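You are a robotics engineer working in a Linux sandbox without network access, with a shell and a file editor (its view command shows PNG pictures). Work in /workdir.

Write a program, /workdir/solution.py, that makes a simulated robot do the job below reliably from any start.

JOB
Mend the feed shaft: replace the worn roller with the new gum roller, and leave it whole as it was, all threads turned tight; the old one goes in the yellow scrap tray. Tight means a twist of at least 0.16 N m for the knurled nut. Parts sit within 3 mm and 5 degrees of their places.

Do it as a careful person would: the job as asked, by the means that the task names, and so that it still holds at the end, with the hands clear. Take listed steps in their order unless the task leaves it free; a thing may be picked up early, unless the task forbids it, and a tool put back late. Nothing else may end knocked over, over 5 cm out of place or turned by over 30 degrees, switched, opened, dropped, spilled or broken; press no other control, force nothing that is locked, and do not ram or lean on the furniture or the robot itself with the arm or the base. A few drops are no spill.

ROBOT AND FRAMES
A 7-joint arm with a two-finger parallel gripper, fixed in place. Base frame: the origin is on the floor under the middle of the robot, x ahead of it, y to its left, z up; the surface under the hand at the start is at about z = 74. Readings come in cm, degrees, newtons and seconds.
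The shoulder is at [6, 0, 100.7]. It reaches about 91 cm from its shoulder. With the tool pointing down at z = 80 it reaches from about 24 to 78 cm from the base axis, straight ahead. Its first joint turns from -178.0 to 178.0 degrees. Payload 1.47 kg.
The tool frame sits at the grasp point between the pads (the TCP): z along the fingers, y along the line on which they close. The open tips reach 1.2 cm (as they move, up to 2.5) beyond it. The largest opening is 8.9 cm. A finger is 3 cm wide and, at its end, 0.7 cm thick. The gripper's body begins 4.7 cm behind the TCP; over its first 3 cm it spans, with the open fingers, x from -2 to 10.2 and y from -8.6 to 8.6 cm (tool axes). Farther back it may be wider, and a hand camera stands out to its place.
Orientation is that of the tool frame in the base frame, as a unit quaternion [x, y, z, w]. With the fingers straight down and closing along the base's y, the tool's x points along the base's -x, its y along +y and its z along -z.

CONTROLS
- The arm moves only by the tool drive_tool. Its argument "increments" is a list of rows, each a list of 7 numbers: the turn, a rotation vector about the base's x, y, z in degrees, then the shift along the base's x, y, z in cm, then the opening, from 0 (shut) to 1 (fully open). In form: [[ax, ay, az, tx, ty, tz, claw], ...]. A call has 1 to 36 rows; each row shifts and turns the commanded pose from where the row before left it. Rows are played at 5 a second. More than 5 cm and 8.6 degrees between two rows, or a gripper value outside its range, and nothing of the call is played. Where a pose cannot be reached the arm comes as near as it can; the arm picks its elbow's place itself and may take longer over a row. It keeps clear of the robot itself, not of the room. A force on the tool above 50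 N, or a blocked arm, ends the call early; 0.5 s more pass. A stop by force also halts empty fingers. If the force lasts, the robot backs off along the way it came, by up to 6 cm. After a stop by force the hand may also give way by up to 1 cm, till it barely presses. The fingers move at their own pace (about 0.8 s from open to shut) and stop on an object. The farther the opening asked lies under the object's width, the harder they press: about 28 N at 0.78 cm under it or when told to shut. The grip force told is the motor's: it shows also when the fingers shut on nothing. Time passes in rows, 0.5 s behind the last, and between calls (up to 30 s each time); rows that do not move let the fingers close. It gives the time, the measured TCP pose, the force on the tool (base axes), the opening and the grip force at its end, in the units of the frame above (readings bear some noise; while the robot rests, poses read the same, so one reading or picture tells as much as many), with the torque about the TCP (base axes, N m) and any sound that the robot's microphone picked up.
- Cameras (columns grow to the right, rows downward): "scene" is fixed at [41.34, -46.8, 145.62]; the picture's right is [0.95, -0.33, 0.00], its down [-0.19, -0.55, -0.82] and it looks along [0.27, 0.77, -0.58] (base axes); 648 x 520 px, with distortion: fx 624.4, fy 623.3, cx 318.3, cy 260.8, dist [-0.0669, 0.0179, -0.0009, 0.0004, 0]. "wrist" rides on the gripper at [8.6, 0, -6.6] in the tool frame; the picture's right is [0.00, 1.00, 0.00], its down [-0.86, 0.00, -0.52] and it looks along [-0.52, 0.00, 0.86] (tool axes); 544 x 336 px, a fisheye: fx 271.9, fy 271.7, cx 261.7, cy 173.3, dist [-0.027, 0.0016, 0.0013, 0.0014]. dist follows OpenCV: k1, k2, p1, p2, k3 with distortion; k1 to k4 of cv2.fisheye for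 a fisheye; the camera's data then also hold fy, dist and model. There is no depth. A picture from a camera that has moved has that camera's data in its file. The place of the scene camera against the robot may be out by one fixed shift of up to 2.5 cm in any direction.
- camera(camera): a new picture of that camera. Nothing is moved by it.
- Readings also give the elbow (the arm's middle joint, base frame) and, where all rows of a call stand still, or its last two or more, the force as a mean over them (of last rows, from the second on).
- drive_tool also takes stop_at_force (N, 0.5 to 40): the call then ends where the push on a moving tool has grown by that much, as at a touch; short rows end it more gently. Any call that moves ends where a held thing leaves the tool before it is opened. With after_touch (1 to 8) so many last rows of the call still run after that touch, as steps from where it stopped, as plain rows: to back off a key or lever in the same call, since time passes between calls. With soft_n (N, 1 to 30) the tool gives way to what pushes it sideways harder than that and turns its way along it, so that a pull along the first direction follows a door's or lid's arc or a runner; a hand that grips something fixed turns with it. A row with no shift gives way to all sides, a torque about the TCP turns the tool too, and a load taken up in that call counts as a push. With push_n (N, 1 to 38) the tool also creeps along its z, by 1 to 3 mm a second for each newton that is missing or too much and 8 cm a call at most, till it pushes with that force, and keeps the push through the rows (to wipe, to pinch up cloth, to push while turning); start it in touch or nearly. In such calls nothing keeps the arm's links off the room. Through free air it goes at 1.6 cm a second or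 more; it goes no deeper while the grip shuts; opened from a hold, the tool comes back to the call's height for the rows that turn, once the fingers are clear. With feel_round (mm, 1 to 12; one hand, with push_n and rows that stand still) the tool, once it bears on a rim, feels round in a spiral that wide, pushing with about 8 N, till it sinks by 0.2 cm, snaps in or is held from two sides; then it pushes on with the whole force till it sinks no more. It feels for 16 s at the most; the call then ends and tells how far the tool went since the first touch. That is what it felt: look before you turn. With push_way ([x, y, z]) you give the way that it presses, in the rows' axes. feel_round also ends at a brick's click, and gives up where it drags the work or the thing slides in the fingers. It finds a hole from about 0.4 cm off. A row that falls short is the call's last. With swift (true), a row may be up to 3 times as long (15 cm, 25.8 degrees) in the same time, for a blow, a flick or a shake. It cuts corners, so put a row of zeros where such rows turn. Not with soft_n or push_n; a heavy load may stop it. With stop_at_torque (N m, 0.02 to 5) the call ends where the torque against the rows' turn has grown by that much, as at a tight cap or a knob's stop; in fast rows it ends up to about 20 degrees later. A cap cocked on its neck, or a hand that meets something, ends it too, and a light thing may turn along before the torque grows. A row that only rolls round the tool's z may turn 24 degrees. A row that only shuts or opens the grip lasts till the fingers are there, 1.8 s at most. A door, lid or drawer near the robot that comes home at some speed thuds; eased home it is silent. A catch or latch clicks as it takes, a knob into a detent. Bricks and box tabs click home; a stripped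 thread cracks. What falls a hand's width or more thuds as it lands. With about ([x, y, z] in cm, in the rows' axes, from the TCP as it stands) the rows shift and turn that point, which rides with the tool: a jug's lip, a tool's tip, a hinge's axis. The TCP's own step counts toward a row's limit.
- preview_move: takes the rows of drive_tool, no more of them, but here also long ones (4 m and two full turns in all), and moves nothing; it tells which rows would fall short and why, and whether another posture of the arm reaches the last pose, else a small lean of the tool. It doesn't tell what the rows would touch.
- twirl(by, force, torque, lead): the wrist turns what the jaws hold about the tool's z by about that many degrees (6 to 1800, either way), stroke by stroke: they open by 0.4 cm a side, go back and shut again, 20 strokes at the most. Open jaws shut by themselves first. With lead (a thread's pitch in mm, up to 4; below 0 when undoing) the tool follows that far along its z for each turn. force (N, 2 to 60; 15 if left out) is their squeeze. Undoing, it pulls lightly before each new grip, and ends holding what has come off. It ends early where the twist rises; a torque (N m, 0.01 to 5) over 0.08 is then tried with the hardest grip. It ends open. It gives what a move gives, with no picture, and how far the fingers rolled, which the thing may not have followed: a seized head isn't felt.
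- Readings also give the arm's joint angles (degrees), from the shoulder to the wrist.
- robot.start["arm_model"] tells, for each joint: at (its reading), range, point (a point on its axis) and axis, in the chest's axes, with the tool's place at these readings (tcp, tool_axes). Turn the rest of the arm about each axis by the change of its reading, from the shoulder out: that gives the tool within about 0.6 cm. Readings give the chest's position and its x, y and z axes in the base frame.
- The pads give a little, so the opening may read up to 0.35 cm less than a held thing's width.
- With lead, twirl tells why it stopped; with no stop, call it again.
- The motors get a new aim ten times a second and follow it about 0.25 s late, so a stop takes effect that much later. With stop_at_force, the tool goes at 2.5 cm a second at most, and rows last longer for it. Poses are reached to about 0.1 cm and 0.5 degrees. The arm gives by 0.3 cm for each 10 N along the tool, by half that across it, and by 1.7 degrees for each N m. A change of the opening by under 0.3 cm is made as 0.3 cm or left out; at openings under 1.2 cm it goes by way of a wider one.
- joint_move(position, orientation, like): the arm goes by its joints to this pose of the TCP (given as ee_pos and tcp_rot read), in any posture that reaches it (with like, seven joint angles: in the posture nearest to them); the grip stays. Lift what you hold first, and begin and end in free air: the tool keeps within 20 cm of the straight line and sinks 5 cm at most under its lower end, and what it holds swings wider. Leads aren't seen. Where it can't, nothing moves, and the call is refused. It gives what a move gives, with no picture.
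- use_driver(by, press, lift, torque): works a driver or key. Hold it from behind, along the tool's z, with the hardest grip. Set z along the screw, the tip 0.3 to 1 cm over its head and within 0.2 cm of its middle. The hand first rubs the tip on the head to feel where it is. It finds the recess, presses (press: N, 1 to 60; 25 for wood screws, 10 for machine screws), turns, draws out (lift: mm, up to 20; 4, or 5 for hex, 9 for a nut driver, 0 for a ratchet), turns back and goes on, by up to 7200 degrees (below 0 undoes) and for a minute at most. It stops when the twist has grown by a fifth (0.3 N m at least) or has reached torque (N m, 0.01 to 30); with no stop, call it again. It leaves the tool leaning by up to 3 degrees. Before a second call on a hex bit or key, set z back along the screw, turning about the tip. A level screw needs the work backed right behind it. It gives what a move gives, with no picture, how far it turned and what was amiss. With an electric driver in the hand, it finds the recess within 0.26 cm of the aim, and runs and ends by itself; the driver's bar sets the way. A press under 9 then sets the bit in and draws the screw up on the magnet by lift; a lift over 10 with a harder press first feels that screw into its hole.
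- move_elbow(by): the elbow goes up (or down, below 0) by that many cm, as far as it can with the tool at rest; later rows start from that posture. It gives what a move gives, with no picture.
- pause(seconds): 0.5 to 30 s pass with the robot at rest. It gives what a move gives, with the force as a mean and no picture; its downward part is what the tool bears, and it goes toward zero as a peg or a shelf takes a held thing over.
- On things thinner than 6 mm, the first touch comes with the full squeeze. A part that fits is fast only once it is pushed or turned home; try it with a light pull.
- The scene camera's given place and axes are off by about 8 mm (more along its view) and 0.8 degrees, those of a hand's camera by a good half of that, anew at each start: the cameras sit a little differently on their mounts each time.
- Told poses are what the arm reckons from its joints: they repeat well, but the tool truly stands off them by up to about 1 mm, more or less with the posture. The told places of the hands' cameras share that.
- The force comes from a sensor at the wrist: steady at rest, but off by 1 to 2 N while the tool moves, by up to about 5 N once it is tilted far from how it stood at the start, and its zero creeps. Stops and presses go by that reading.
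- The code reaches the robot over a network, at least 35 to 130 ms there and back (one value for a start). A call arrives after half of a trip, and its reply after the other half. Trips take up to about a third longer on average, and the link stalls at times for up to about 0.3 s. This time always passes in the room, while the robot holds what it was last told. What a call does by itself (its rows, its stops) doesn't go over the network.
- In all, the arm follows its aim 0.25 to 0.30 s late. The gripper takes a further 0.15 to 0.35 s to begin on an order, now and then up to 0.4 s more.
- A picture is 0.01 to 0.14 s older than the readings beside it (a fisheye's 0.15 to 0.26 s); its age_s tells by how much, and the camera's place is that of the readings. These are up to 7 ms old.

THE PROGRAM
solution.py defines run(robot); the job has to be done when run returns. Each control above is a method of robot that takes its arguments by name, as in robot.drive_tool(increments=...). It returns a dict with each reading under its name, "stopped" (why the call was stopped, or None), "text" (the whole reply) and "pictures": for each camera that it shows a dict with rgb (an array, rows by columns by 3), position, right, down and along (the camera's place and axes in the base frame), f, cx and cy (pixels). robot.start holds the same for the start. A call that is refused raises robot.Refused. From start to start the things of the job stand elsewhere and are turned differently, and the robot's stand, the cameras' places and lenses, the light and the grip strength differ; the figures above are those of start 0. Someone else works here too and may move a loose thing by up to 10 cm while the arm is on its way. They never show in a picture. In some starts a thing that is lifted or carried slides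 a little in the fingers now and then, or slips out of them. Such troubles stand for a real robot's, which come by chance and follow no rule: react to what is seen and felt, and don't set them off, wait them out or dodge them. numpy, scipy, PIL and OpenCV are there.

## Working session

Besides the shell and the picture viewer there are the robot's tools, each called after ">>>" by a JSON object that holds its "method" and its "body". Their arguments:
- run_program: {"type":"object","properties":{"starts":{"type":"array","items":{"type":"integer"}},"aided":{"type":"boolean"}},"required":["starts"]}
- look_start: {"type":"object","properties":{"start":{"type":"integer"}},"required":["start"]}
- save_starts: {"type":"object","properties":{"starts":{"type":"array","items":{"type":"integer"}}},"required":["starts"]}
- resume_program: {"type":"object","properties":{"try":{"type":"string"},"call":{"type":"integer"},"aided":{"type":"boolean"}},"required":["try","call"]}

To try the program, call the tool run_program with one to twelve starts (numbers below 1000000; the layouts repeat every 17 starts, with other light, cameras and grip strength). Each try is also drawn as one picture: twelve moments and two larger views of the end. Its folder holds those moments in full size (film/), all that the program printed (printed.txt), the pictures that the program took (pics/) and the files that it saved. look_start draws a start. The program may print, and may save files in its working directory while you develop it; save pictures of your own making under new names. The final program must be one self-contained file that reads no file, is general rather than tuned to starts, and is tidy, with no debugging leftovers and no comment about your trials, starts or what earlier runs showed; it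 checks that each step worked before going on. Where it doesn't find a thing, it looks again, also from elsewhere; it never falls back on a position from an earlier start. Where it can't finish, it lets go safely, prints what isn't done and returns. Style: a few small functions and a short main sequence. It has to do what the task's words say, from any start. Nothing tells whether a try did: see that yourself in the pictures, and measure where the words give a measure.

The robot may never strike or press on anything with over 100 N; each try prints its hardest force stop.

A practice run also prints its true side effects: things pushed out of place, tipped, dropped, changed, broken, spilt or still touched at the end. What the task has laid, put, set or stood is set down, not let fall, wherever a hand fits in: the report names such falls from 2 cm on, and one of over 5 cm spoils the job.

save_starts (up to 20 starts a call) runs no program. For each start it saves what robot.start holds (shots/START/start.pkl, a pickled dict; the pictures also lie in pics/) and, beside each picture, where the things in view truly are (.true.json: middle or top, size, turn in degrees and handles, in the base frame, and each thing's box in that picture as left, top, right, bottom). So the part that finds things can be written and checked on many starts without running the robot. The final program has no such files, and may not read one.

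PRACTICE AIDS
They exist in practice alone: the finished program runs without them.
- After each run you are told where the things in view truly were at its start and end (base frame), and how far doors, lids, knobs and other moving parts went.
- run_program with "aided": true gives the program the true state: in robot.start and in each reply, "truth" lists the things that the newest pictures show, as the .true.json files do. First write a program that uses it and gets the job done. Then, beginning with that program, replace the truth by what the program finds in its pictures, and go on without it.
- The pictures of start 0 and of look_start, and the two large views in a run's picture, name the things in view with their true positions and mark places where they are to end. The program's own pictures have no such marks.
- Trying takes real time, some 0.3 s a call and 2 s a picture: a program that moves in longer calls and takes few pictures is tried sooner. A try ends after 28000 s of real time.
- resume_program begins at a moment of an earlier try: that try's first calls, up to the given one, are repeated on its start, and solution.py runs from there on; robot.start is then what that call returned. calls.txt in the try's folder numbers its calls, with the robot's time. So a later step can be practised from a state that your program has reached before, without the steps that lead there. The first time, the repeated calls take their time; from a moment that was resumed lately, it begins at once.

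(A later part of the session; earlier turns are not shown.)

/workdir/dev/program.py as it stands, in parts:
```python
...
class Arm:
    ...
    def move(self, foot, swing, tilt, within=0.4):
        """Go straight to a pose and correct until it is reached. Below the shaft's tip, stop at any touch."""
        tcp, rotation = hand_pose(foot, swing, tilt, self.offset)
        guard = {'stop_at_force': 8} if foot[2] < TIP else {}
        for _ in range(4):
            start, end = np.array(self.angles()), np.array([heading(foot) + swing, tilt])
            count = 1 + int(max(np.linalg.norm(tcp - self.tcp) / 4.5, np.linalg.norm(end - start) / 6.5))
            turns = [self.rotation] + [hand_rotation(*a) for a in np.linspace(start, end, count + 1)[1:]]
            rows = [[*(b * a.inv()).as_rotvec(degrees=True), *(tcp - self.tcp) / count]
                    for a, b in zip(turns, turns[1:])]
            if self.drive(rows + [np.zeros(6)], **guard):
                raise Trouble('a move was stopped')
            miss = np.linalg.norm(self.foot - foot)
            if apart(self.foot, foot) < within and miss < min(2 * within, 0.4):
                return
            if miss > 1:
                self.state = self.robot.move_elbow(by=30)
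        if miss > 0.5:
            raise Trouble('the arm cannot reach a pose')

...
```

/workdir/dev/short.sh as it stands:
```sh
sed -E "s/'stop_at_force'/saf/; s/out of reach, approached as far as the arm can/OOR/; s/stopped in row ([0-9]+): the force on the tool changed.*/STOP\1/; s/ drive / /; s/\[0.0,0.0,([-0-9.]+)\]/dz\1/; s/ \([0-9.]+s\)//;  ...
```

>>> {"method": "run_program", "body": {"starts": [112,113,114,115,116,117,118,119,120,121,122,123]}}

```text
start 112: the program ran to its end; ended at 877 s after 247 calls; force stops 0; side effects: none; picture: runs/021_start112/film.png
truly, at the start (base frame, cm): shaft bearing middle [66.0, 0.0, 78.5], turned -90.0 degrees; brass spacer middle [66.0, 0.0, 79.9], turned -90.0 degrees; gum roller middle [62.6, -11.4, 75.4], turned -11.0 degrees; grooved pulley middle [66.0, 0.0, 84.4], turned -90.0 degrees; gum roller middle [66.0, 0.0, 86.7], turned -90.0 degrees; shaft bearing middle [66.0, 0.0, 88.6], turned -90.0 degrees; timing pulley middle [66.0, 0.0, 90.2], turned -90.0 degrees; knurled nut middle [66.0, 0.0, 92.0], turned -90.0 degrees; worn roller middle [66.0, 0.0, 82.1], turned -90.0 degrees; yellow scrap tray top [67.0, 26.0, 74.4], turned -90.0 degrees
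truly, at the end (base frame, cm): shaft bearing middle [66.0, 0.0, 78.5], turned -91.0 degrees; brass spacer middle [66.0, 0.0, 79.9], turned -91.0 degrees; gum roller middle [66.0, 0.0, 82.1], turned 0.0 degrees; grooved pulley middle [66.0, 0.0, 84.4], turned -91.0 degrees; gum roller middle [66.0, 0.0, 86.7], turned -91.0 degrees; shaft bearing middle [66.0, 0.0, 88.6], turned -92.0 degrees; timing pulley middle [66.0, 0.0, 90.2], turned -91.0 degrees; knurled nut middle [66.0, 0.0, 92.0], turned 89.0 degrees; worn roller middle [66.9, 25.6, 75.8], turned -68.0 degrees; yellow scrap tray top [67.0, 26.0, 74.4], turned -90.0 degrees; leaflet middle [85.5, -7.5, 87.3], turned -97.0 degrees; scrap tray middle [67.0, 26.0, 75.7], turned -90.0 degrees
Done: the roller is replaced and the nut is tight.

start 113: the program ran to its end; ended at 443 s after 173 calls; force stops 0; side effects: fs nut on the floor; picture: runs/021_start113/film.png
truly, at the start (base frame, cm): shaft bearing middle [66.0, -20.0, 78.5], turned -90.0 degrees; brass spacer middle [66.0, -20.0, 79.9], turned -90.0 degrees; gum roller middle [66.5, -42.2, 75.4], turned -125.0 degrees; grooved pulley middle [66.0, -20.0, 84.4], turned -90.0 degrees; gum roller middle [66.0, -20.0, 86.7], turned -90.0 degrees; shaft bearing middle [66.0, -20.0, 88.6], turned -90.0 degrees; timing pulley middle [66.0, -20.0, 90.2], turned -90.0 degrees; knurled nut middle [66.0, -20.0, 92.0], turned -90.0 degrees; worn roller middle [66.0, -20.0, 82.1], turned -90.0 degrees; yellow scrap tray top [67.0, 6.0, 74.4], turned -90.0 degrees
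truly, at the end (base frame, cm): shaft bearing middle [66.0, -20.0, 78.5], turned -90.0 degrees; brass spacer middle [66.0, -20.0, 79.9], turned -90.0 degrees; gum roller middle [66.5, -42.2, 75.4], turned -125.0 degrees; grooved pulley middle [66.0, -20.0, 84.4], turned -90.0 degrees; gum roller middle [66.0, -20.0, 86.7], turned -90.0 degrees; shaft bearing middle [66.0, -20.0, 88.6], turned -90.0 degrees; timing pulley middle [66.0, -20.0, 90.2], turned -90.0 degrees; worn roller middle [66.0, -20.0, 82.1], turned -90.0 degrees; yellow scrap tray top [67.0, 6.0, 74.4], turned -90.0 degrees
Trouble: the knurled nut is not properly in the fingers.
Trouble: the knurled nut is not where it seemed to be.
Trouble: the knurled nut is not where it seemed to be.
Trouble: the knurled nut is not where it seemed to be.
Trouble: the knurled nut is not where it seemed to be.
Trouble: the knurled nut is not where it seemed to be.
Trouble: the knurled nut is not where it seemed to be.
Stopped: the knurled nut could not be handled. Not done: park knurled nut; park timing pulley; park bearing; park gum roller; park grooved pulley; scrap worn roller; thread_on new roller; thread_on grooved pulley; thread_on gum roller; thread_on bearing; thread_on timing pulley; screw_on knurled nut

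start 114: the program ran to its end; ended at 874 s after 265 calls; force stops 0; side effects: none; picture: runs/021_start114/film.png
truly, at the start (base frame, cm): shaft bearing middle [60.8, 39.6, 78.5], turned -45.0 degrees; brass spacer middle [60.8, 39.6, 79.9], turned -45.0 degrees; gum roller middle [52.4, 26.0, 75.4], turned 166.0 degrees; grooved pulley middle [60.8, 39.6, 84.4], turned -45.0 degrees; gum roller middle [60.8, 39.6, 86.7], turned -45.0 degrees; shaft bearing middle [60.8, 39.6, 88.6], turned -45.0 degrees; timing pulley middle [60.8, 39.6, 90.2], turned -45.0 degrees; knurled nut middle [60.8, 39.6, 92.0], turned -45.0 degrees; worn roller middle [60.8, 39.6, 82.1], turned -45.0 degrees; yellow scrap tray top [43.1, 58.7, 74.4], turned -45.0 degrees
truly, at the end (base frame, cm): shaft bearing middle [60.8, 39.6, 78.5], turned -45.0 degrees; brass spacer middle [60.8, 39.6, 79.9], turned -45.0 degrees; gum roller middle [60.8, 39.6, 82.1], turned 174.0 degrees; grooved pulley middle [60.8, 39.6, 84.4], turned -44.0 degrees; gum roller middle [60.8, 39.6, 86.7], turned -44.0 degrees; shaft bearing middle [60.8, 39.6, 88.6], turned -45.0 degrees; timing pulley middle [60.8, 39.6, 90.2], turned -48.0 degrees; knurled nut middle [60.8, 39.6, 92.0], turned 134.0 degrees; worn roller middle [43.0, 58.3, 75.8], turned -24.0 degrees; yellow scrap tray top [43.1, 58.7, 74.4], turned -45.0 degrees; scrap tray middle [43.1, 58.7, 75.7], turned -45.0 degrees; leaflet middle [81.7, 48.8, 87.3], turned -57.0 degrees
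Trouble: the hand met something on its way to the timing pulley.
Done: the roller is replaced and the nut is tight.

start 115: the program ran to its end; ended at 835 s after 243 calls; force stops 0; side effects: none; picture: runs/021_start115/film.png
truly, at the start (base frame, cm): shaft bearing middle [50.2, -36.0, 78.5], turned -135.0 degrees; brass spacer middle [50.2, -36.0, 79.9], turned -135.0 degrees; gum roller middle [36.0, -41.1, 75.4], turned 61.0 degrees; grooved pulley middle [50.2, -36.0, 84.4], turned -135.0 degrees; gum roller middle [50.2, -36.0, 86.7], turned -135.0 degrees; shaft bearing middle [50.2, -36.0, 88.6], turned -135.0 degrees; timing pulley middle [50.2, -36.0, 90.2], turned -135.0 degrees; knurled nut middle [50.2, -36.0, 92.0], turned -135.0 degrees; worn roller middle [50.2, -36.0, 82.1], turned -135.0 degrees; yellow scrap tray top [69.3, -18.4, 74.4], turned -135.0 degrees
truly, at the end (base frame, cm): shaft bearing middle [50.2, -36.1, 78.5], turned -135.0 degrees; brass spacer middle [50.2, -36.1, 79.9], turned -135.0 degrees; gum roller middle [50.2, -36.0, 82.1], turned 76.0 degrees; grooved pulley middle [50.2, -36.0, 84.4], turned -136.0 degrees; gum roller middle [50.2, -36.0, 86.7], turned -136.0 degrees; shaft bearing middle [50.2, -36.0, 88.6], turned -137.0 degrees; timing pulley middle [50.2, -36.1, 90.2], turned -138.0 degrees; knurled nut middle [50.2, -36.0, 92.0], turned 41.0 degrees; worn roller middle [69.2, -18.5, 75.8], turned -112.0 degrees; yellow scrap tray top [69.3, -18.4, 74.4], turned -135.0 degrees; leaflet middle [62.2, -57.2, 87.3], turned -153.0 degrees; scrap tray middle [69.3, -18.4, 75.7], turned -135.0 degrees
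Done: the roller is replaced and the nut is tight.

start 116: the program ran to its end; ended at 838 s after 244 calls; force stops 0; side effects: none; picture: runs/021_start116/film.png
truly, at the start (base frame, cm): shaft bearing middle [61.0, 5.0, 78.5], turned -90.0 degrees; brass spacer middle [61.0, 5.0, 79.9], turned -90.0 degrees; gum roller middle [53.9, -8.9, 75.4], turned -28.0 degrees; grooved pulley middle [61.0, 5.0, 84.4], turned -90.0 degrees; gum roller middle [61.0, 5.0, 86.7], turned -90.0 degrees; shaft bearing middle [61.0, 5.0, 88.6], turned -90.0 degrees; timing pulley middle [61.0, 5.0, 90.2], turned -90.0 degrees; knurled nut middle [61.0, 5.0, 92.0], turned -90.0 degrees; worn roller middle [61.0, 5.0, 82.1], turned -90.0 degrees; yellow scrap tray top [62.0, 31.0, 74.4], turned -90.0 degrees
truly, at the end (base frame, cm): shaft bearing middle [61.0, 5.0, 78.5], turned -90.0 degrees; brass spacer middle [61.0, 5.0, 79.9], turned -90.0 degrees; gum roller middle [61.0, 5.0, 82.1], turned -13.0 degrees; grooved pulley middle [61.0, 5.0, 84.4], turned -93.0 degrees; gum roller middle [61.0, 5.0, 86.7], turned -92.0 degrees; shaft bearing middle [61.0, 5.0, 88.6], turned -94.0 degrees; timing pulley middle [61.0, 5.0, 90.2], turned -93.0 degrees; knurled nut middle [61.0, 5.0, 92.0], turned 92.0 degrees; worn roller middle [61.6, 30.4, 75.8], turned -67.0 degrees; yellow scrap tray top [62.0, 31.0, 74.4], turned -90.0 degrees; scrap tray middle [62.0, 31.0, 75.7], turned -90.0 degrees; leaflet middle [89.1, 0.5, 87.3], turned -91.0 degrees
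Done: the roller is replaced and the nut is tight.

start 117: the program ran to its end; ended at 861 s after 266 calls; force stops 0; side effects: none; picture: runs/021_start117/film.png
truly, at the start (base frame, cm): shaft bearing middle [71.0, -5.0, 78.5], turned -90.0 degrees; brass spacer middle [71.0, -5.0, 79.9], turned -90.0 degrees; gum roller middle [57.5, -15.6, 75.4], turned -48.0 degrees; grooved pulley middle [71.0, -5.0, 84.4], turned -90.0 degrees; gum roller middle [71.0, -5.0, 86.7], turned -90.0 degrees; shaft bearing middle [71.0, -5.0, 88.6], turned -90.0 degrees; timing pulley middle [71.0, -5.0, 90.2], turned -90.0 degrees; knurled nut middle [71.0, -5.0, 92.0], turned -90.0 degrees; worn roller middle [71.0, -5.0, 82.1], turned -90.0 degrees; yellow scrap tray top [72.0, 21.0, 74.4], turned -90.0 degrees
truly, at the end (base frame, cm): shaft bearing middle [71.0, -5.0, 78.5], turned -92.0 degrees; brass spacer middle [71.0, -5.0, 79.9], turned -92.0 degrees; gum roller middle [71.0, -5.0, 82.1], turned -37.0 degrees; grooved pulley middle [71.0, -5.0, 84.4], turned -91.0 degrees; gum roller middle [71.0, -5.0, 86.7], turned -75.0 degrees; shaft bearing middle [71.0, -5.0, 88.6], turned -89.0 degrees; timing pulley middle [71.0, -5.0, 90.2], turned -90.0 degrees; knurled nut middle [71.0, -5.0, 92.0], turned 101.0 degrees; worn roller middle [72.0, 20.3, 75.8], turned -71.0 degrees; yellow scrap tray top [72.0, 21.0, 74.4], turned -90.0 degrees; leaflet middle [89.5, -14.3, 87.3], turned -79.0 degrees; scrap tray middle [72.0, 21.0, 75.7], turned -90.0 degrees
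Trouble: the fingers missed the gum roller.
Done: the roller is replaced and the nut is tight.

start 118: the program ran to its end; ended at 898 s after 278 calls; force stops 0; side effects: none; picture: runs/021_start118/film.png
truly, at the start (base frame, cm): shaft bearing middle [61.0, 25.0, 78.5], turned -90.0 degrees; brass spacer middle [61.0, 25.0, 79.9], turned -90.0 degrees; gum roller middle [62.8, 7.5, 75.4], turned -132.0 degrees; grooved pulley middle [61.0, 25.0, 84.4], turned -90.0 degrees; gum roller middle [61.0, 25.0, 86.7], turned -90.0 degrees; shaft bearing middle [61.0, 25.0, 88.6], turned -90.0 degrees; timing pulley middle [61.0, 25.0, 90.2], turned -90.0 degrees; knurled nut middle [61.0, 25.0, 92.0], turned -90.0 degrees; worn roller middle [61.0, 25.0, 82.1], turned -90.0 degrees; yellow scrap tray top [62.0, 51.0, 74.4], turned -90.0 degrees
truly, at the end (base frame, cm): shaft bearing middle [61.0, 25.0, 78.5], turned -90.0 degrees; brass spacer middle [61.0, 25.0, 79.9], turned -90.0 degrees; gum roller middle [61.0, 25.0, 82.1], turned -115.0 degrees; grooved pulley middle [61.0, 25.0, 84.4], turned -88.0 degrees; gum roller middle [61.0, 25.0, 86.7], turned -95.0 degrees; shaft bearing middle [61.0, 25.0, 88.6], turned -92.0 degrees; timing pulley middle [61.0, 25.0, 90.2], turned -80.0 degrees; knurled nut middle [61.0, 25.0, 92.0], turned 85.0 degrees; worn roller middle [62.3, 50.1, 75.8], turned -73.0 degrees; yellow scrap tray top [62.0, 51.0, 74.4], turned -90.0 degrees; leaflet middle [84.3, 11.4, 87.3], turned -94.0 degrees; scrap tray middle [62.0, 51.0, 75.7], turned -90.0 degrees
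Trouble: the timing pulley is not properly in the fingers.
Done: the roller is replaced and the nut is tight.

start 119: the program ran to its end; ended at 990 s after 318 calls; force stops 0; side effects: none; picture: runs/021_start119/film.png
truly, at the start (base frame, cm): shaft bearing middle [66.0, 20.0, 78.5], turned -90.0 degrees; brass spacer middle [66.0, 20.0, 79.9], turned -90.0 degrees; gum roller middle [56.4, 22.4, 75.4], turned -96.0 degrees; grooved pulley middle [66.0, 20.0, 84.4], turned -90.0 degrees; gum roller middle [66.0, 20.0, 86.7], turned -90.0 degrees; shaft bearing middle [66.0, 20.0, 88.6], turned -90.0 degrees; timing pulley middle [66.0, 20.0, 90.2], turned -90.0 degrees; knurled nut middle [66.0, 20.0, 92.0], turned -90.0 degrees; worn roller middle [66.0, 20.0, 82.1], turned -90.0 degrees; yellow scrap tray top [67.0, 46.0, 74.4], turned -90.0 degrees
truly, at the end (base frame, cm): shaft bearing middle [66.0, 20.0, 78.5], turned -90.0 degrees; brass spacer middle [66.0, 20.0, 79.9], turned -90.0 degrees; gum roller middle [66.0, 20.0, 82.1], turned -145.0 degrees; grooved pulley middle [66.0, 20.0, 84.4], turned -83.0 degrees; gum roller middle [66.0, 20.0, 86.7], turned -89.0 degrees; shaft bearing middle [66.0, 20.0, 88.6], turned -85.0 degrees; timing pulley middle [66.0, 20.0, 90.2], turned -90.0 degrees; knurled nut middle [66.0, 20.0, 92.0], turned 92.0 degrees; worn roller middle [67.1, 45.5, 75.8], turned -72.0 degrees; yellow scrap tray top [67.0, 46.0, 74.4], turned -90.0 degrees; leaflet middle [91.1, 10.0, 87.3], turned -75.0 degrees; scrap tray middle [67.0, 46.0, 75.7], turned -90.0 degrees
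Trouble: the new roller is not properly in the fingers.
Trouble: the new roller is not properly in the fingers.
Done: the roller is replaced and the nut is tight.

start 120: the program ran to its end; ended at 825 s after 244 calls; force stops 0; side effects: none; picture: runs/021_start120/film.png
truly, at the start (base frame, cm): shaft bearing middle [61.0, 0.0, 78.5], turned -90.0 degrees; brass spacer middle [61.0, 0.0, 79.9], turned -90.0 degrees; gum roller middle [69.4, 10.5, 75.4], turned -114.0 degrees; grooved pulley middle [61.0, 0.0, 84.4], turned -90.0 degrees; gum roller middle [61.0, 0.0, 86.7], turned -90.0 degrees; shaft bearing middle [61.0, 0.0, 88.6], turned -90.0 degrees; timing pulley middle [61.0, 0.0, 90.2], turned -90.0 degrees; knurled nut middle [61.0, 0.0, 92.0], turned -90.0 degrees; worn roller middle [61.0, 0.0, 82.1], turned -90.0 degrees; yellow scrap tray top [62.0, 26.0, 74.4], turned -90.0 degrees
truly, at the end (base frame, cm): shaft bearing middle [61.0, 0.0, 78.5], turned -90.0 degrees; brass spacer middle [61.0, 0.0, 79.9], turned -90.0 degrees; gum roller middle [61.0, 0.0, 82.1], turned -163.0 degrees; grooved pulley middle [61.0, 0.0, 84.4], turned -90.0 degrees; gum roller middle [61.0, 0.0, 86.7], turned -90.0 degrees; shaft bearing middle [61.0, 0.0, 88.6], turned -89.0 degrees; timing pulley middle [61.0, 0.0, 90.2], turned -90.0 degrees; knurled nut middle [61.0, 0.0, 92.0], turned 79.0 degrees; worn roller middle [62.0, 25.6, 75.8], turned -66.0 degrees; yellow scrap tray top [62.0, 26.0, 74.4], turned -90.0 degrees; scrap tray middle [62.0, 26.0, 75.7], turned -90.0 degrees; leaflet middle [86.5, 6.8, 87.3], turned -89.0 degrees
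Done: the roller is replaced and the nut is tight.

start 121: the program ran to its end; ended at 857 s after 266 calls; force stops 0; side effects: none; picture: runs/021_start121/film.png
truly, at the start (base frame, cm): shaft bearing middle [66.0, -5.0, 78.5], turned -90.0 degrees; brass spacer middle [66.0, -5.0, 79.9], turned -90.0 degrees; gum roller middle [65.6, -17.5, 75.4], turned -48.0 degrees; grooved pulley middle [66.0, -5.0, 84.4], turned -90.0 degrees; gum roller middle [66.0, -5.0, 86.7], turned -90.0 degrees; shaft bearing middle [66.0, -5.0, 88.6], turned -90.0 degrees; timing pulley middle [66.0, -5.0, 90.2], turned -90.0 degrees; knurled nut middle [66.0, -5.0, 92.0], turned -90.0 degrees; worn roller middle [66.0, -5.0, 82.1], turned -90.0 degrees; yellow scrap tray top [67.0, 21.0, 74.4], turned -90.0 degrees
truly, at the end (base frame, cm): shaft bearing middle [66.0, -5.0, 78.5], turned -90.0 degrees; brass spacer middle [66.0, -5.0, 79.9], turned -90.0 degrees; gum roller middle [66.0, -5.0, 82.1], turned -36.0 degrees; grooved pulley middle [66.0, -5.0, 84.4], turned -90.0 degrees; gum roller middle [66.0, -5.0, 86.7], turned -89.0 degrees; shaft bearing middle [66.0, -5.0, 88.6], turned -89.0 degrees; timing pulley middle [66.0, -5.0, 90.2], turned -89.0 degrees; knurled nut middle [66.0, -5.0, 92.0], turned 99.0 degrees; worn roller middle [67.0, 20.6, 75.8], turned -68.0 degrees; yellow scrap tray top [67.1, 21.0, 74.4], turned -90.0 degrees; scrap tray middle [67.1, 21.0, 75.7], turned -90.0 degrees
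Trouble: the fingers missed the knurled nut.
Done: the roller is replaced and the nut is tight.

start 122: the program ran to its end; ended at 913 s after 280 calls; force stops 0; side effects: none; picture: runs/021_start122/film.png
truly, at the start (base frame, cm): shaft bearing middle [43.1, -50.2, 78.5], turned -135.0 degrees; brass spacer middle [43.1, -50.2, 79.9], turned -135.0 degrees; gum roller middle [31.1, -42.4, 75.4], turned 149.0 degrees; grooved pulley middle [43.1, -50.2, 84.4], turned -135.0 degrees; gum roller middle [43.1, -50.2, 86.7], turned -135.0 degrees; shaft bearing middle [43.1, -50.2, 88.6], turned -135.0 degrees; timing pulley middle [43.1, -50.2, 90.2], turned -135.0 degrees; knurled nut middle [43.1, -50.2, 92.0], turned -135.0 degrees; worn roller middle [43.1, -50.2, 82.1], turned -135.0 degrees; yellow scrap tray top [62.2, -32.5, 74.4], turned -135.0 degrees
truly, at the end (base frame, cm): shaft bearing middle [43.1, -50.2, 78.5], turned -135.0 degrees; brass spacer middle [43.1, -50.2, 79.9], turned -135.0 degrees; gum roller middle [43.1, -50.2, 82.1], turned -63.0 degrees; grooved pulley middle [43.1, -50.2, 84.4], turned -135.0 degrees; gum roller middle [43.2, -50.2, 86.7], turned -134.0 degrees; shaft bearing middle [43.1, -50.2, 88.6], turned -135.0 degrees; timing pulley middle [43.2, -50.2, 90.2], turned -135.0 degrees; knurled nut middle [43.1, -50.2, 92.0], turned 44.0 degrees; worn roller middle [61.7, -32.8, 75.8], turned -112.0 degrees; yellow scrap tray top [62.3, -32.6, 74.4], turned -135.0 degrees; scrap tray middle [62.3, -32.6, 75.7], turned -135.0 degrees; leaflet middle [49.0, -73.3, 87.3], turned -142.0 degrees
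Trouble: the new roller is not properly in the fingers.
Done: the roller is replaced and the nut is tight.

start 123: the program ran to its end; ended at 1349 s after 496 calls; force stops 0; side effects: none; picture: runs/021_start123/film.png
truly, at the start (base frame, cm): shaft bearing middle [66.0, -20.0, 78.5], turned -90.0 degrees; brass spacer middle [66.0, -20.0, 79.9], turned -90.0 degrees; gum roller middle [57.8, -35.4, 75.4], turned 129.0 degrees; grooved pulley middle [66.0, -20.0, 84.4], turned -90.0 degrees; gum roller middle [66.0, -20.0, 86.7], turned -90.0 degrees; shaft bearing middle [66.0, -20.0, 88.6], turned -90.0 degrees; timing pulley middle [66.0, -20.0, 90.2], turned -90.0 degrees; knurled nut middle [66.0, -20.0, 92.0], turned -90.0 degrees; worn roller middle [66.0, -20.0, 82.1], turned -90.0 degrees; yellow scrap tray top [67.0, 6.0, 74.4], turned -90.0 degrees
truly, at the end (base frame, cm): shaft bearing middle [66.0, -20.0, 78.5], turned -91.0 degrees; brass spacer middle [66.0, -20.0, 79.9], turned -91.0 degrees; gum roller middle [66.0, -20.0, 82.1], turned 145.0 degrees; grooved pulley middle [66.0, -20.0, 84.4], turned -92.0 degrees; gum roller middle [66.0, -20.0, 86.7], turned -91.0 degrees; shaft bearing middle [66.0, -20.0, 88.6], turned -93.0 degrees; timing pulley middle [66.0, -20.0, 90.2], turned -90.0 degrees; knurled nut middle [66.0, -20.0, 92.0], turned 37.0 degrees; worn roller middle [66.7, 5.8, 75.8], turned -67.0 degrees; yellow scrap tray top [67.0, 6.0, 74.4], turned -90.0 degrees; scrap tray middle [67.0, 6.0, 75.7], turned -90.0 degrees; leaflet middle [90.8, -15.4, 87.3], turned -109.0 degrees
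Trouble: the knurled nut is not properly in the fingers.
Trouble: the fingers missed the knurled nut.
Trouble: the knurled nut is not properly in the fingers.
Trouble: the knurled nut is not properly in the fingers.
Trouble: the nut did not take its thread.
Done: the roller is replaced and the nut is tight.
```

```bash
cd /workdir && awk '/bring knurled nut park/{f=1} f' runs/021_start113/log.txt | grep -v 'spot_part\|choose_grip' | sh dev/short.sh 220 | sed -E 's/ q\[[^]]*\]//' | head -62; echo ======; grep -n -B5 'not properly' runs/021_start123/log.txt | grep -v '!! park\|!! screw_on\|!! fetch' | sh dev/short.sh 200 | sed -E 's/ q\[[^]]*\]//'; grep -n stock runs/021_start123/log.txt | cut -c1-120
```

```text
> bring knurled nut park
>> fetch knurled nut
>>> take_off knurled nut
#18 t23.3 2r [0.5,-0.37,0.37]  foot[65.95,-20.01,94.57] lean-0.1,-0.0 F[-0.2,0.1,-0.1] w8.88
>>>> grasp knurled nut 45 0
#19 t24.7 1r dz0.0  foot[65.95,-19.99,94.56] lean0.0,0.0 F[-0.15,0.13,-0.19] w4.8
#20 t25.7 2r [0.03,0.02,0.04]  foot[66.0,-19.9,94.54] lean-0.1,-0.0 F[-0.2,0.1,0.0] w4.8
#21 t27.8 7r dz-3.24 {saf: 6} foot[66.02,-19.95,91.37] lean0.0,0.0 F[-0.3,-0.3,-0.1] w4.8
#22 t28.8 2r [-0.04,-0.02,-0.07] {saf: 8} foot[66.02,-19.97,91.32] lean0.0,0.0 F[-0.3,-0.1,0.0] w4.8
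#23 t30.4 2r dz0.0  foot[66.03,-20.0,91.33] lean-0.1,-0.0 F[0.01,-0.36,0.05] w3.2
>>>> unscrew knurled nut
#24 t100.6 twirl  {'by': -1800,'force': 25,'torque': 0.6,'lead': -1.5} foot[65.94,-19.96,91.77] lean-0.7,-0.5 F[-0.64,0.16,-0.3] w4.76  {'fingers rolled': -1020.0, 'strokes': 6}
#25 t101.4 1r dz-0.05  foot[65.94,-19.96,91.78] lean-0.7,-0.5 F[-0.7,0.0,-0.2] w4.76
#26 t164.6 twirl  {'by': -1800,'force': 25,'torque': 0.6,'lead': -1.5} foot[65.98,-19.98,92.11] lean-0.5,-0.1 F[-0.14,-0.29,-0.35] w4.76  {'fingers rolled': -720.0, 'strokes': 5}
#27 t165.4 1r dz-0.09  foot[65.98,-19.99,92.0] lean-0.5,-0.1 F[-0.2,-0.3,-0.3] w4.76
#28 t212.8 twirl  {'by': -1800,'force': 25,'torque': 0.6,'lead': -1.5} foot[65.95,-20.01,92.76] lean0.2,0.2 F[-0.2,-0.1,-0.3] w3.16 it has come off its thread and is still held {'fingers rolle
#29 t214.2 4r dz1.84 {saf: 15} foot[65.98,-19.96,94.64] lean0.2,0.2 F[-0.4,0.0,-0.5] w3.16
>> park knurled nut
  = free_spot knurled nut ((0,0,0.20)) -> [55.48, -21.47, 74.0]
#30 t215.7 4r [-8.73,2.91,1.96]  foot[57.25,-17.09,96.56] lean0.1,0.2 F[-0.4,-0.2,-0.3] w3.16
#31 t223.4 36r [0.04,0.05,0.03]  foot[57.23,-17.16,96.53] lean-0.2,0.2 F[-0.5,0.1,-0.4] w3.16
#32 t226.4 12r [0.01,0.01,0.01]  foot[57.2,-17.12,96.51] lean0.1,0.1 F[0.1,0.1,-0.4] w3.16
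#33 t227.6 3r [-1.72,-4.35,-1.91]  foot[55.47,-21.44,94.66] lean-0.3,-0.2 F[-0.4,0.2,-0.3] w3.16
#34 t228.7 4r [0.01,-0.05,-9.16] {saf: 8} foot[55.5,-21.43,92.83] lean0.1,0.1 F[-0.4,0.1,0.0] w0.0 stopped in row 1: the held thing left the tool; the commanded pose is now the measured one {'h
!! park Trouble('the knurled nut is not properly in the fingers')
>> put_aside knurled nut
#35 t229.9 3r dz0.0  foot[55.49,-21.41,92.85] lean0.1,0.1 F[-0.34,0.13,-0.09] w0.0  {'heard': 'thud, thud'}
#36 t231.5 1r dz0.0  foot[55.5,-21.41,92.86] lean0.1,0.1 F[-0.34,0.12,-0.07] w4.8
#37 t232.3 1r dz1.74  foot[55.48,-21.39,94.56] lean0.1,0.1 F[-0.3,0.1,-0.3] w4.8
#38 t233.7 4r [10.45,1.45,0.01]  foot[66.01,-19.99,94.59] lean0.2,0.1 F[-0.6,-0.1,-0.4] w4.8
>>> level_on_shaft knurled nut
#39 camera pic8
  = find_level pic8 knurled nut [65.98, -19.97, 92.9] 90.70 93.20 -> (91.80,0.12)
>> fetch knurled nut
>>> take_stock knurled nut
>>>> overview [65.98, -19.97, 92.9] 10 11
#40 t235.4 4r [-8.78,2.93,2.01]  foot[57.14,-17.09,96.61] lean-0.2,-0.2 F[0.1,0.1,0.0] w4.8
#41 t240.4 22r [0.09,0.01,-0.01]  foot[57.19,-17.09,96.63] lean0.2,-0.0 F[-0.5,0.0,-0.2] w4.8
#42 t242.2 6r [1.46,10.86,11.01]  foot[59.94,-6.39,107.94] lean-0.4,-29.8 F[-2.3,-1.2,0.4] w4.8
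#43 camera pic9
  = overview  -> pic9
>>>> overview [65.98, -19.97, 92.9] 10 -11
#44 t244.0 6r [-6.76,-20.33,0.06]  foot[53.04,-27.3,107.97] lean0.1,-30.1 F[-2.5,-0.5,-0.3] w4.8
#45 camera pic10
  = overview  -> pic10
>>>> overview [65.98, -19.97, 92.9] 10 -32
#46 t246.1 6r [-6.37,-19.54,0.03]  foot[46.4,-47.19,108.06] lean-0.1,-29.8 F[-2.3,-0.3,-1.1] w4.8
#47 camera pic11
  = overview  -> pic11
>>>> overview [65.98, -19.97, 92.9] 10 32
#48 t249.9 15r [19.76,59.45,-0.06]  foot[66.55,13.69,108.06] lean0.1,-30.3 F[-2.0,-1.9,0.8] w4.8
#49 camera pic12
  = overview  -> pic12
>>>> overview [65.98, -19.97, 92.9] 22 0
#50 t252.3 9r [-21.4,-26.0,-0.05]  foot[45.1,-13.04,108.0] lean-0.2,-29.5 F[-2.1,-1.0,-0.3] w4.8
#51 camera pic13
  = overview  -> pic13
  stock [('knurled nut', '[32.58, 12.63, 74.0]'), ('new roller', '[66.38, -42.17, 74.0]')]
>>> close_in knurled nut
>>>> approach knurled nut (24,0.48,0.60) 155
#52 t253.7 1r dz0.0  foot[45.14,-13.01,108.0] lean-0.1,-29.5 F[-2.14,-0.93,0.0] w4.8
#53 t256.2 10r [-10.75,25.24,-12.67]  foot[32.63,12.61,94.51] lean0.4,23.7 F[1.2,1.2,-1.1] w4.8
======
60->> park knurled nut
61-  = choose_grip new roller -> ((35,0.30,1.00),45)
62-  = free_spot knurled nut ((0,0,0.20)) -> [55.4, -21.52, 74.0]
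63-#30 t219.1 4r [-8.66,2.88,2.05]  foot[57.19,-17.13,96.59] lean-0.1,0.0 F[0.0,0.2,-0.3] w3.16
64-#31 t225.8 36r [-0.05,-0.01,0.01]  foot[57.38,-17.05,96.63] lean-0.0,-0.1 F[-0.1,0.1,0.0] w0.0 stopped in row 31: the held thing left the tool; the commanded pose is now the
--
599->>> turn_over knurled nut
600->>>> park knurled nut (0,0,0.20) (-55,-1.10,0.60) (-25,-0.50,0.60) (35,0.70,0.60)
601-  = free_spot knurled nut ((0,0,0.20),(-55,-1.10,0.60),(-25,-0.50,0.60),(35,0.70,0.60)) -> [50.9, -17.02, 74.0]
602-#318 t825.8 4r [-8.67,2.89,1.95]  foot[57.15,-17.19,96.51] lean-0.1,0.1 F[0.1,-0.1,-0.2] w3.16
603-#319 t828.6 36r [0.0,-0.01,0.07]  foot[57.12,-17.12,96.56] lean-0.1,0.1 F[0.1,-0.1,0.2] w0.0 stopped in row 12: the held thing left the tool; the commanded pose is now th
605:!! turn_over Trouble('the knurled nut is not properly in the fingers')
--
691->>> turn_over knurled nut
692->>>> park knurled nut (0,0,0.20) (-55,-1.10,0.60) (-25,-0.50,0.60) (35,0.70,0.60)
693-  = free_spot knurled nut ((0,0,0.20),(-55,-1.10,0.60),(-25,-0.50,0.60),(35,0.70,0.60)) -> [50.9, -17.02, 74.0]
694-#369 t926.2 4r [-8.7,2.88,1.99]  foot[57.15,-17.14,96.54] lean0.1,-0.2 F[0.1,0.5,0.0] w3.16
695-#370 t933.2 36r [0.01,0.01,0.05]  foot[57.2,-17.03,96.59] lean-0.3,-0.0 F[0.0,0.2,0.2] w0.0 stopped in row 32: the held thing left the tool; the commanded pose is now the 
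697:!! turn_over Trouble('the knurled nut is not properly in the fingers')
76:>>> take_stock knurled nut
99:  stock [('knurled nut', '[67.9, -41.42, 74.0]'), ('new roller', '[57.7, -35.62, 74.0]')]
618:>>> take_stock knurled nut
641:  stock [('knurled nut', '[56.9, -18.22, 74.0]'), ('worn roller', '[66.7, 6.18, 74.0]')]
709:>>> take_stock knurled nut
732:  stock [('knurled nut', '[56.1, -18.22, 74.0]'), ('worn roller', '[66.7, 6.18, 74.0]')]
```

View /workdir/runs/021_start113/film.png

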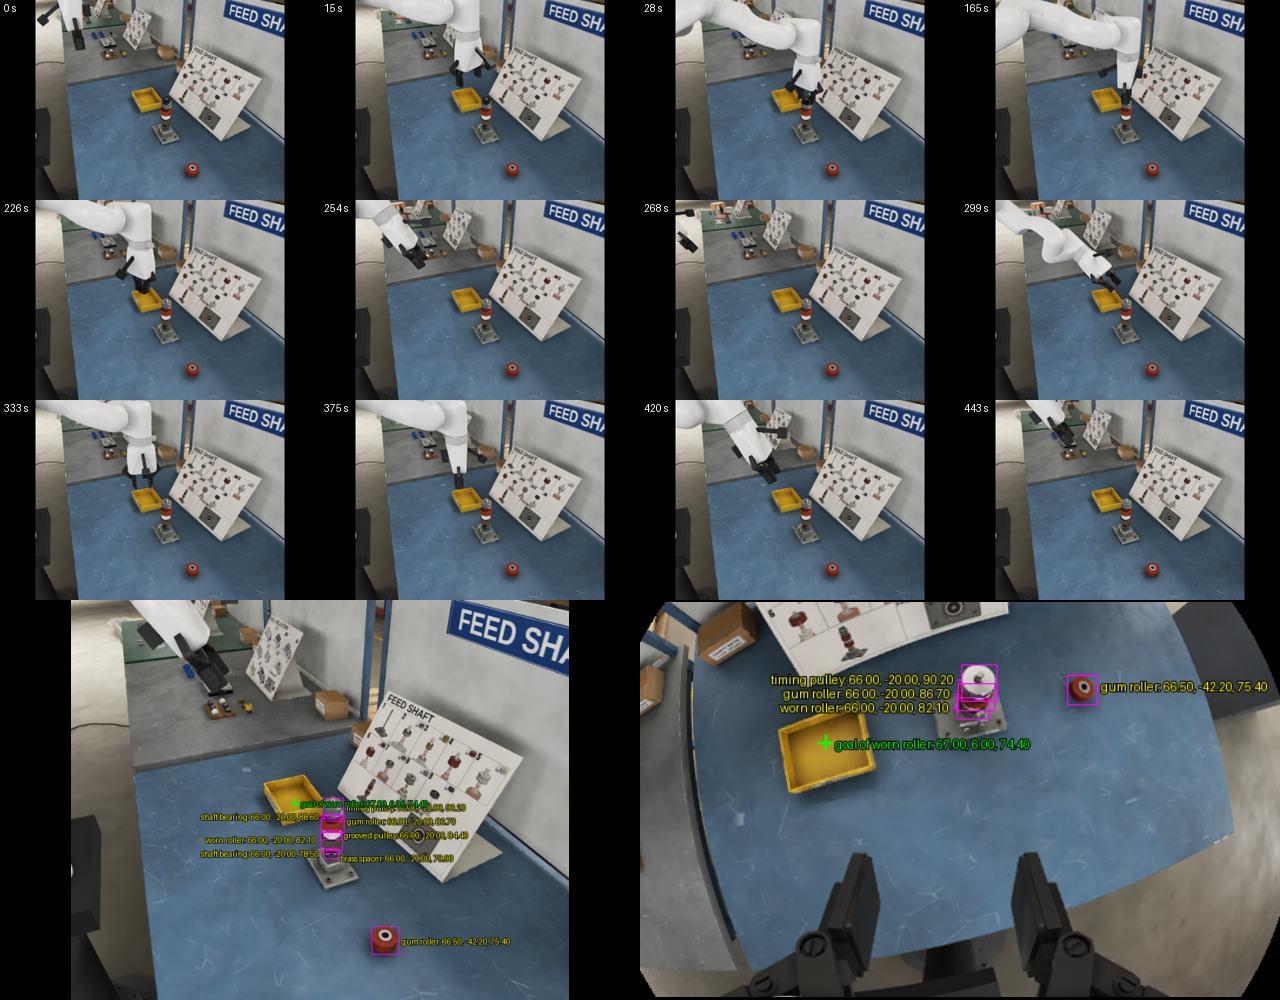

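```bash
cd /workdir && for f in runs/*/log.txt; do awk -v f=${f#runs/} '/^> bring/{b=$0} /^#/{ if (/held thing left/) { s=$0; sub(/ q\[.*stopped in/," ",s); sub(/: the held thing.*/,"",s); gsub(/lean[^ ]* F[^ ]* w[^ ]*/,"",s); sub(/\/log.txt/,"",f); print f, substr(b,9), s } }' $f; done | sed "s/{'stop_at_force': /{/" | cut -c1-170; ls runs | cut -d_ -f1 | uniq -c | tr '\n' ' '
```

```text
012_start19 timing pulley thread_on #221 t558.6 drive 4r [0.0,0.0,14.54]  foot[55.66,1.0,94.61]   row 4
012_start22 grooved pulley park #95 t348.5 drive 3r [-0.03,-0.06,-6.04]  foot[45.1,-25.93,78.97]   row 3
012_start24 timing pulley park #45 t250.2 drive 11r [0.0,0.0,5.4] {15} foot[43.04,-43.2,92.14]   row 6
017_start36 new roller thread_on #127 t407.6 drive 4r [0.0,0.0,14.62]  foot[65.6,-17.48,92.22]   row 4
017_start39 knurled nut park #29 t218.1 drive 36r [0.06,0.11,0.02]  foot[57.4,-17.06,96.56]   row 14
018_start51 timing pulley thread_on #366 t797.5 drive 4r [0.0,0.0,14.6]  foot[69.42,7.63,94.39]   row 4
018_start57 timing pulley thread_on #264 t629.8 drive 2r [0.0,0.0,6.0]  foot[33.85,-34.05,79.94]   row 2
019_start68 knurled nut park #86 t321.9 drive 2r [0.0,0.0,6.0]  foot[60.02,6.58,80.0]   row 2
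019_start70 gum roller park #136 t432.6 drive 3r [0.0,0.05,-6.52] {8} foot[46.42,-7.91,82.96]   row 1
019_start70 gum roller thread_on #363 t894.0 drive 4r [0.0,0.0,14.73]  foot[58.41,-16.79,94.59]   row 4
019_start70 knurled nut screw_on #589 t1343.6 drive 3r [0.0,0.0,0.0]  foot[50.89,-4.91,79.98]   row 1
019_start77 new roller thread_on #387 t955.0 drive 3r [0.02,0.05,-6.44] {8} foot[23.66,-28.09,81.66]   row 2
019_start77 knurled nut screw_on #944 t2022.1 drive 4r [-10.42,4.65,1.56]  foot[37.02,-40.35,95.1]   row 2
020_start104 worn roller scrap #107 t402.6 drive 4r [0.13,-0.02,-13.08] {8} foot[67.15,20.72,85.84]   row 3
020_start105 timing pulley park #49 t265.9 drive 3r [-0.09,-0.11,-6.51] {8} foot[31.14,-54.68,81.65]   row 2
021_start113 knurled nut park #34 t228.7 drive 4r [0.01,-0.05,-9.16] {8} foot[55.5,-21.43,92.83]   row 1
021_start118 timing pulley thread_on #208 t607.2 drive 2r [0.0,0.0,6.0]  foot[50.23,23.66,79.95]   row 2
021_start119 new roller thread_on #127 t440.8 drive 2r [0.0,0.0,6.0]  foot[56.25,22.34,80.02]   row 2
021_start119 new roller thread_on #167 t515.5 drive 26r [-1.67,-2.74,-0.01]  foot[53.56,23.94,96.58]   row 9
021_start122 new roller thread_on #129 t441.8 drive 2r [0.0,0.0,6.0]  foot[30.98,-42.54,80.01]   row 2
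021_start123 knurled nut park #31 t225.8 drive 36r [-0.05,-0.01,0.01]  foot[57.38,-17.05,96.63]   row 31
021_start123 knurled nut screw_on #319 t828.6 drive 36r [0.0,-0.01,0.07]  foot[57.12,-17.12,96.56]   row 12
021_start123 knurled nut screw_on #370 t933.2 drive 36r [0.01,0.01,0.05]  foot[57.2,-17.03,96.59]   row 32
      1 002       1 003       1 004       1 005       1 006       1 007       1 008      10 009       8 010       6 011      12 012       1 013       1 014       1 015       1 016      10 017       8 018       6 019      12 020      12 021 
```

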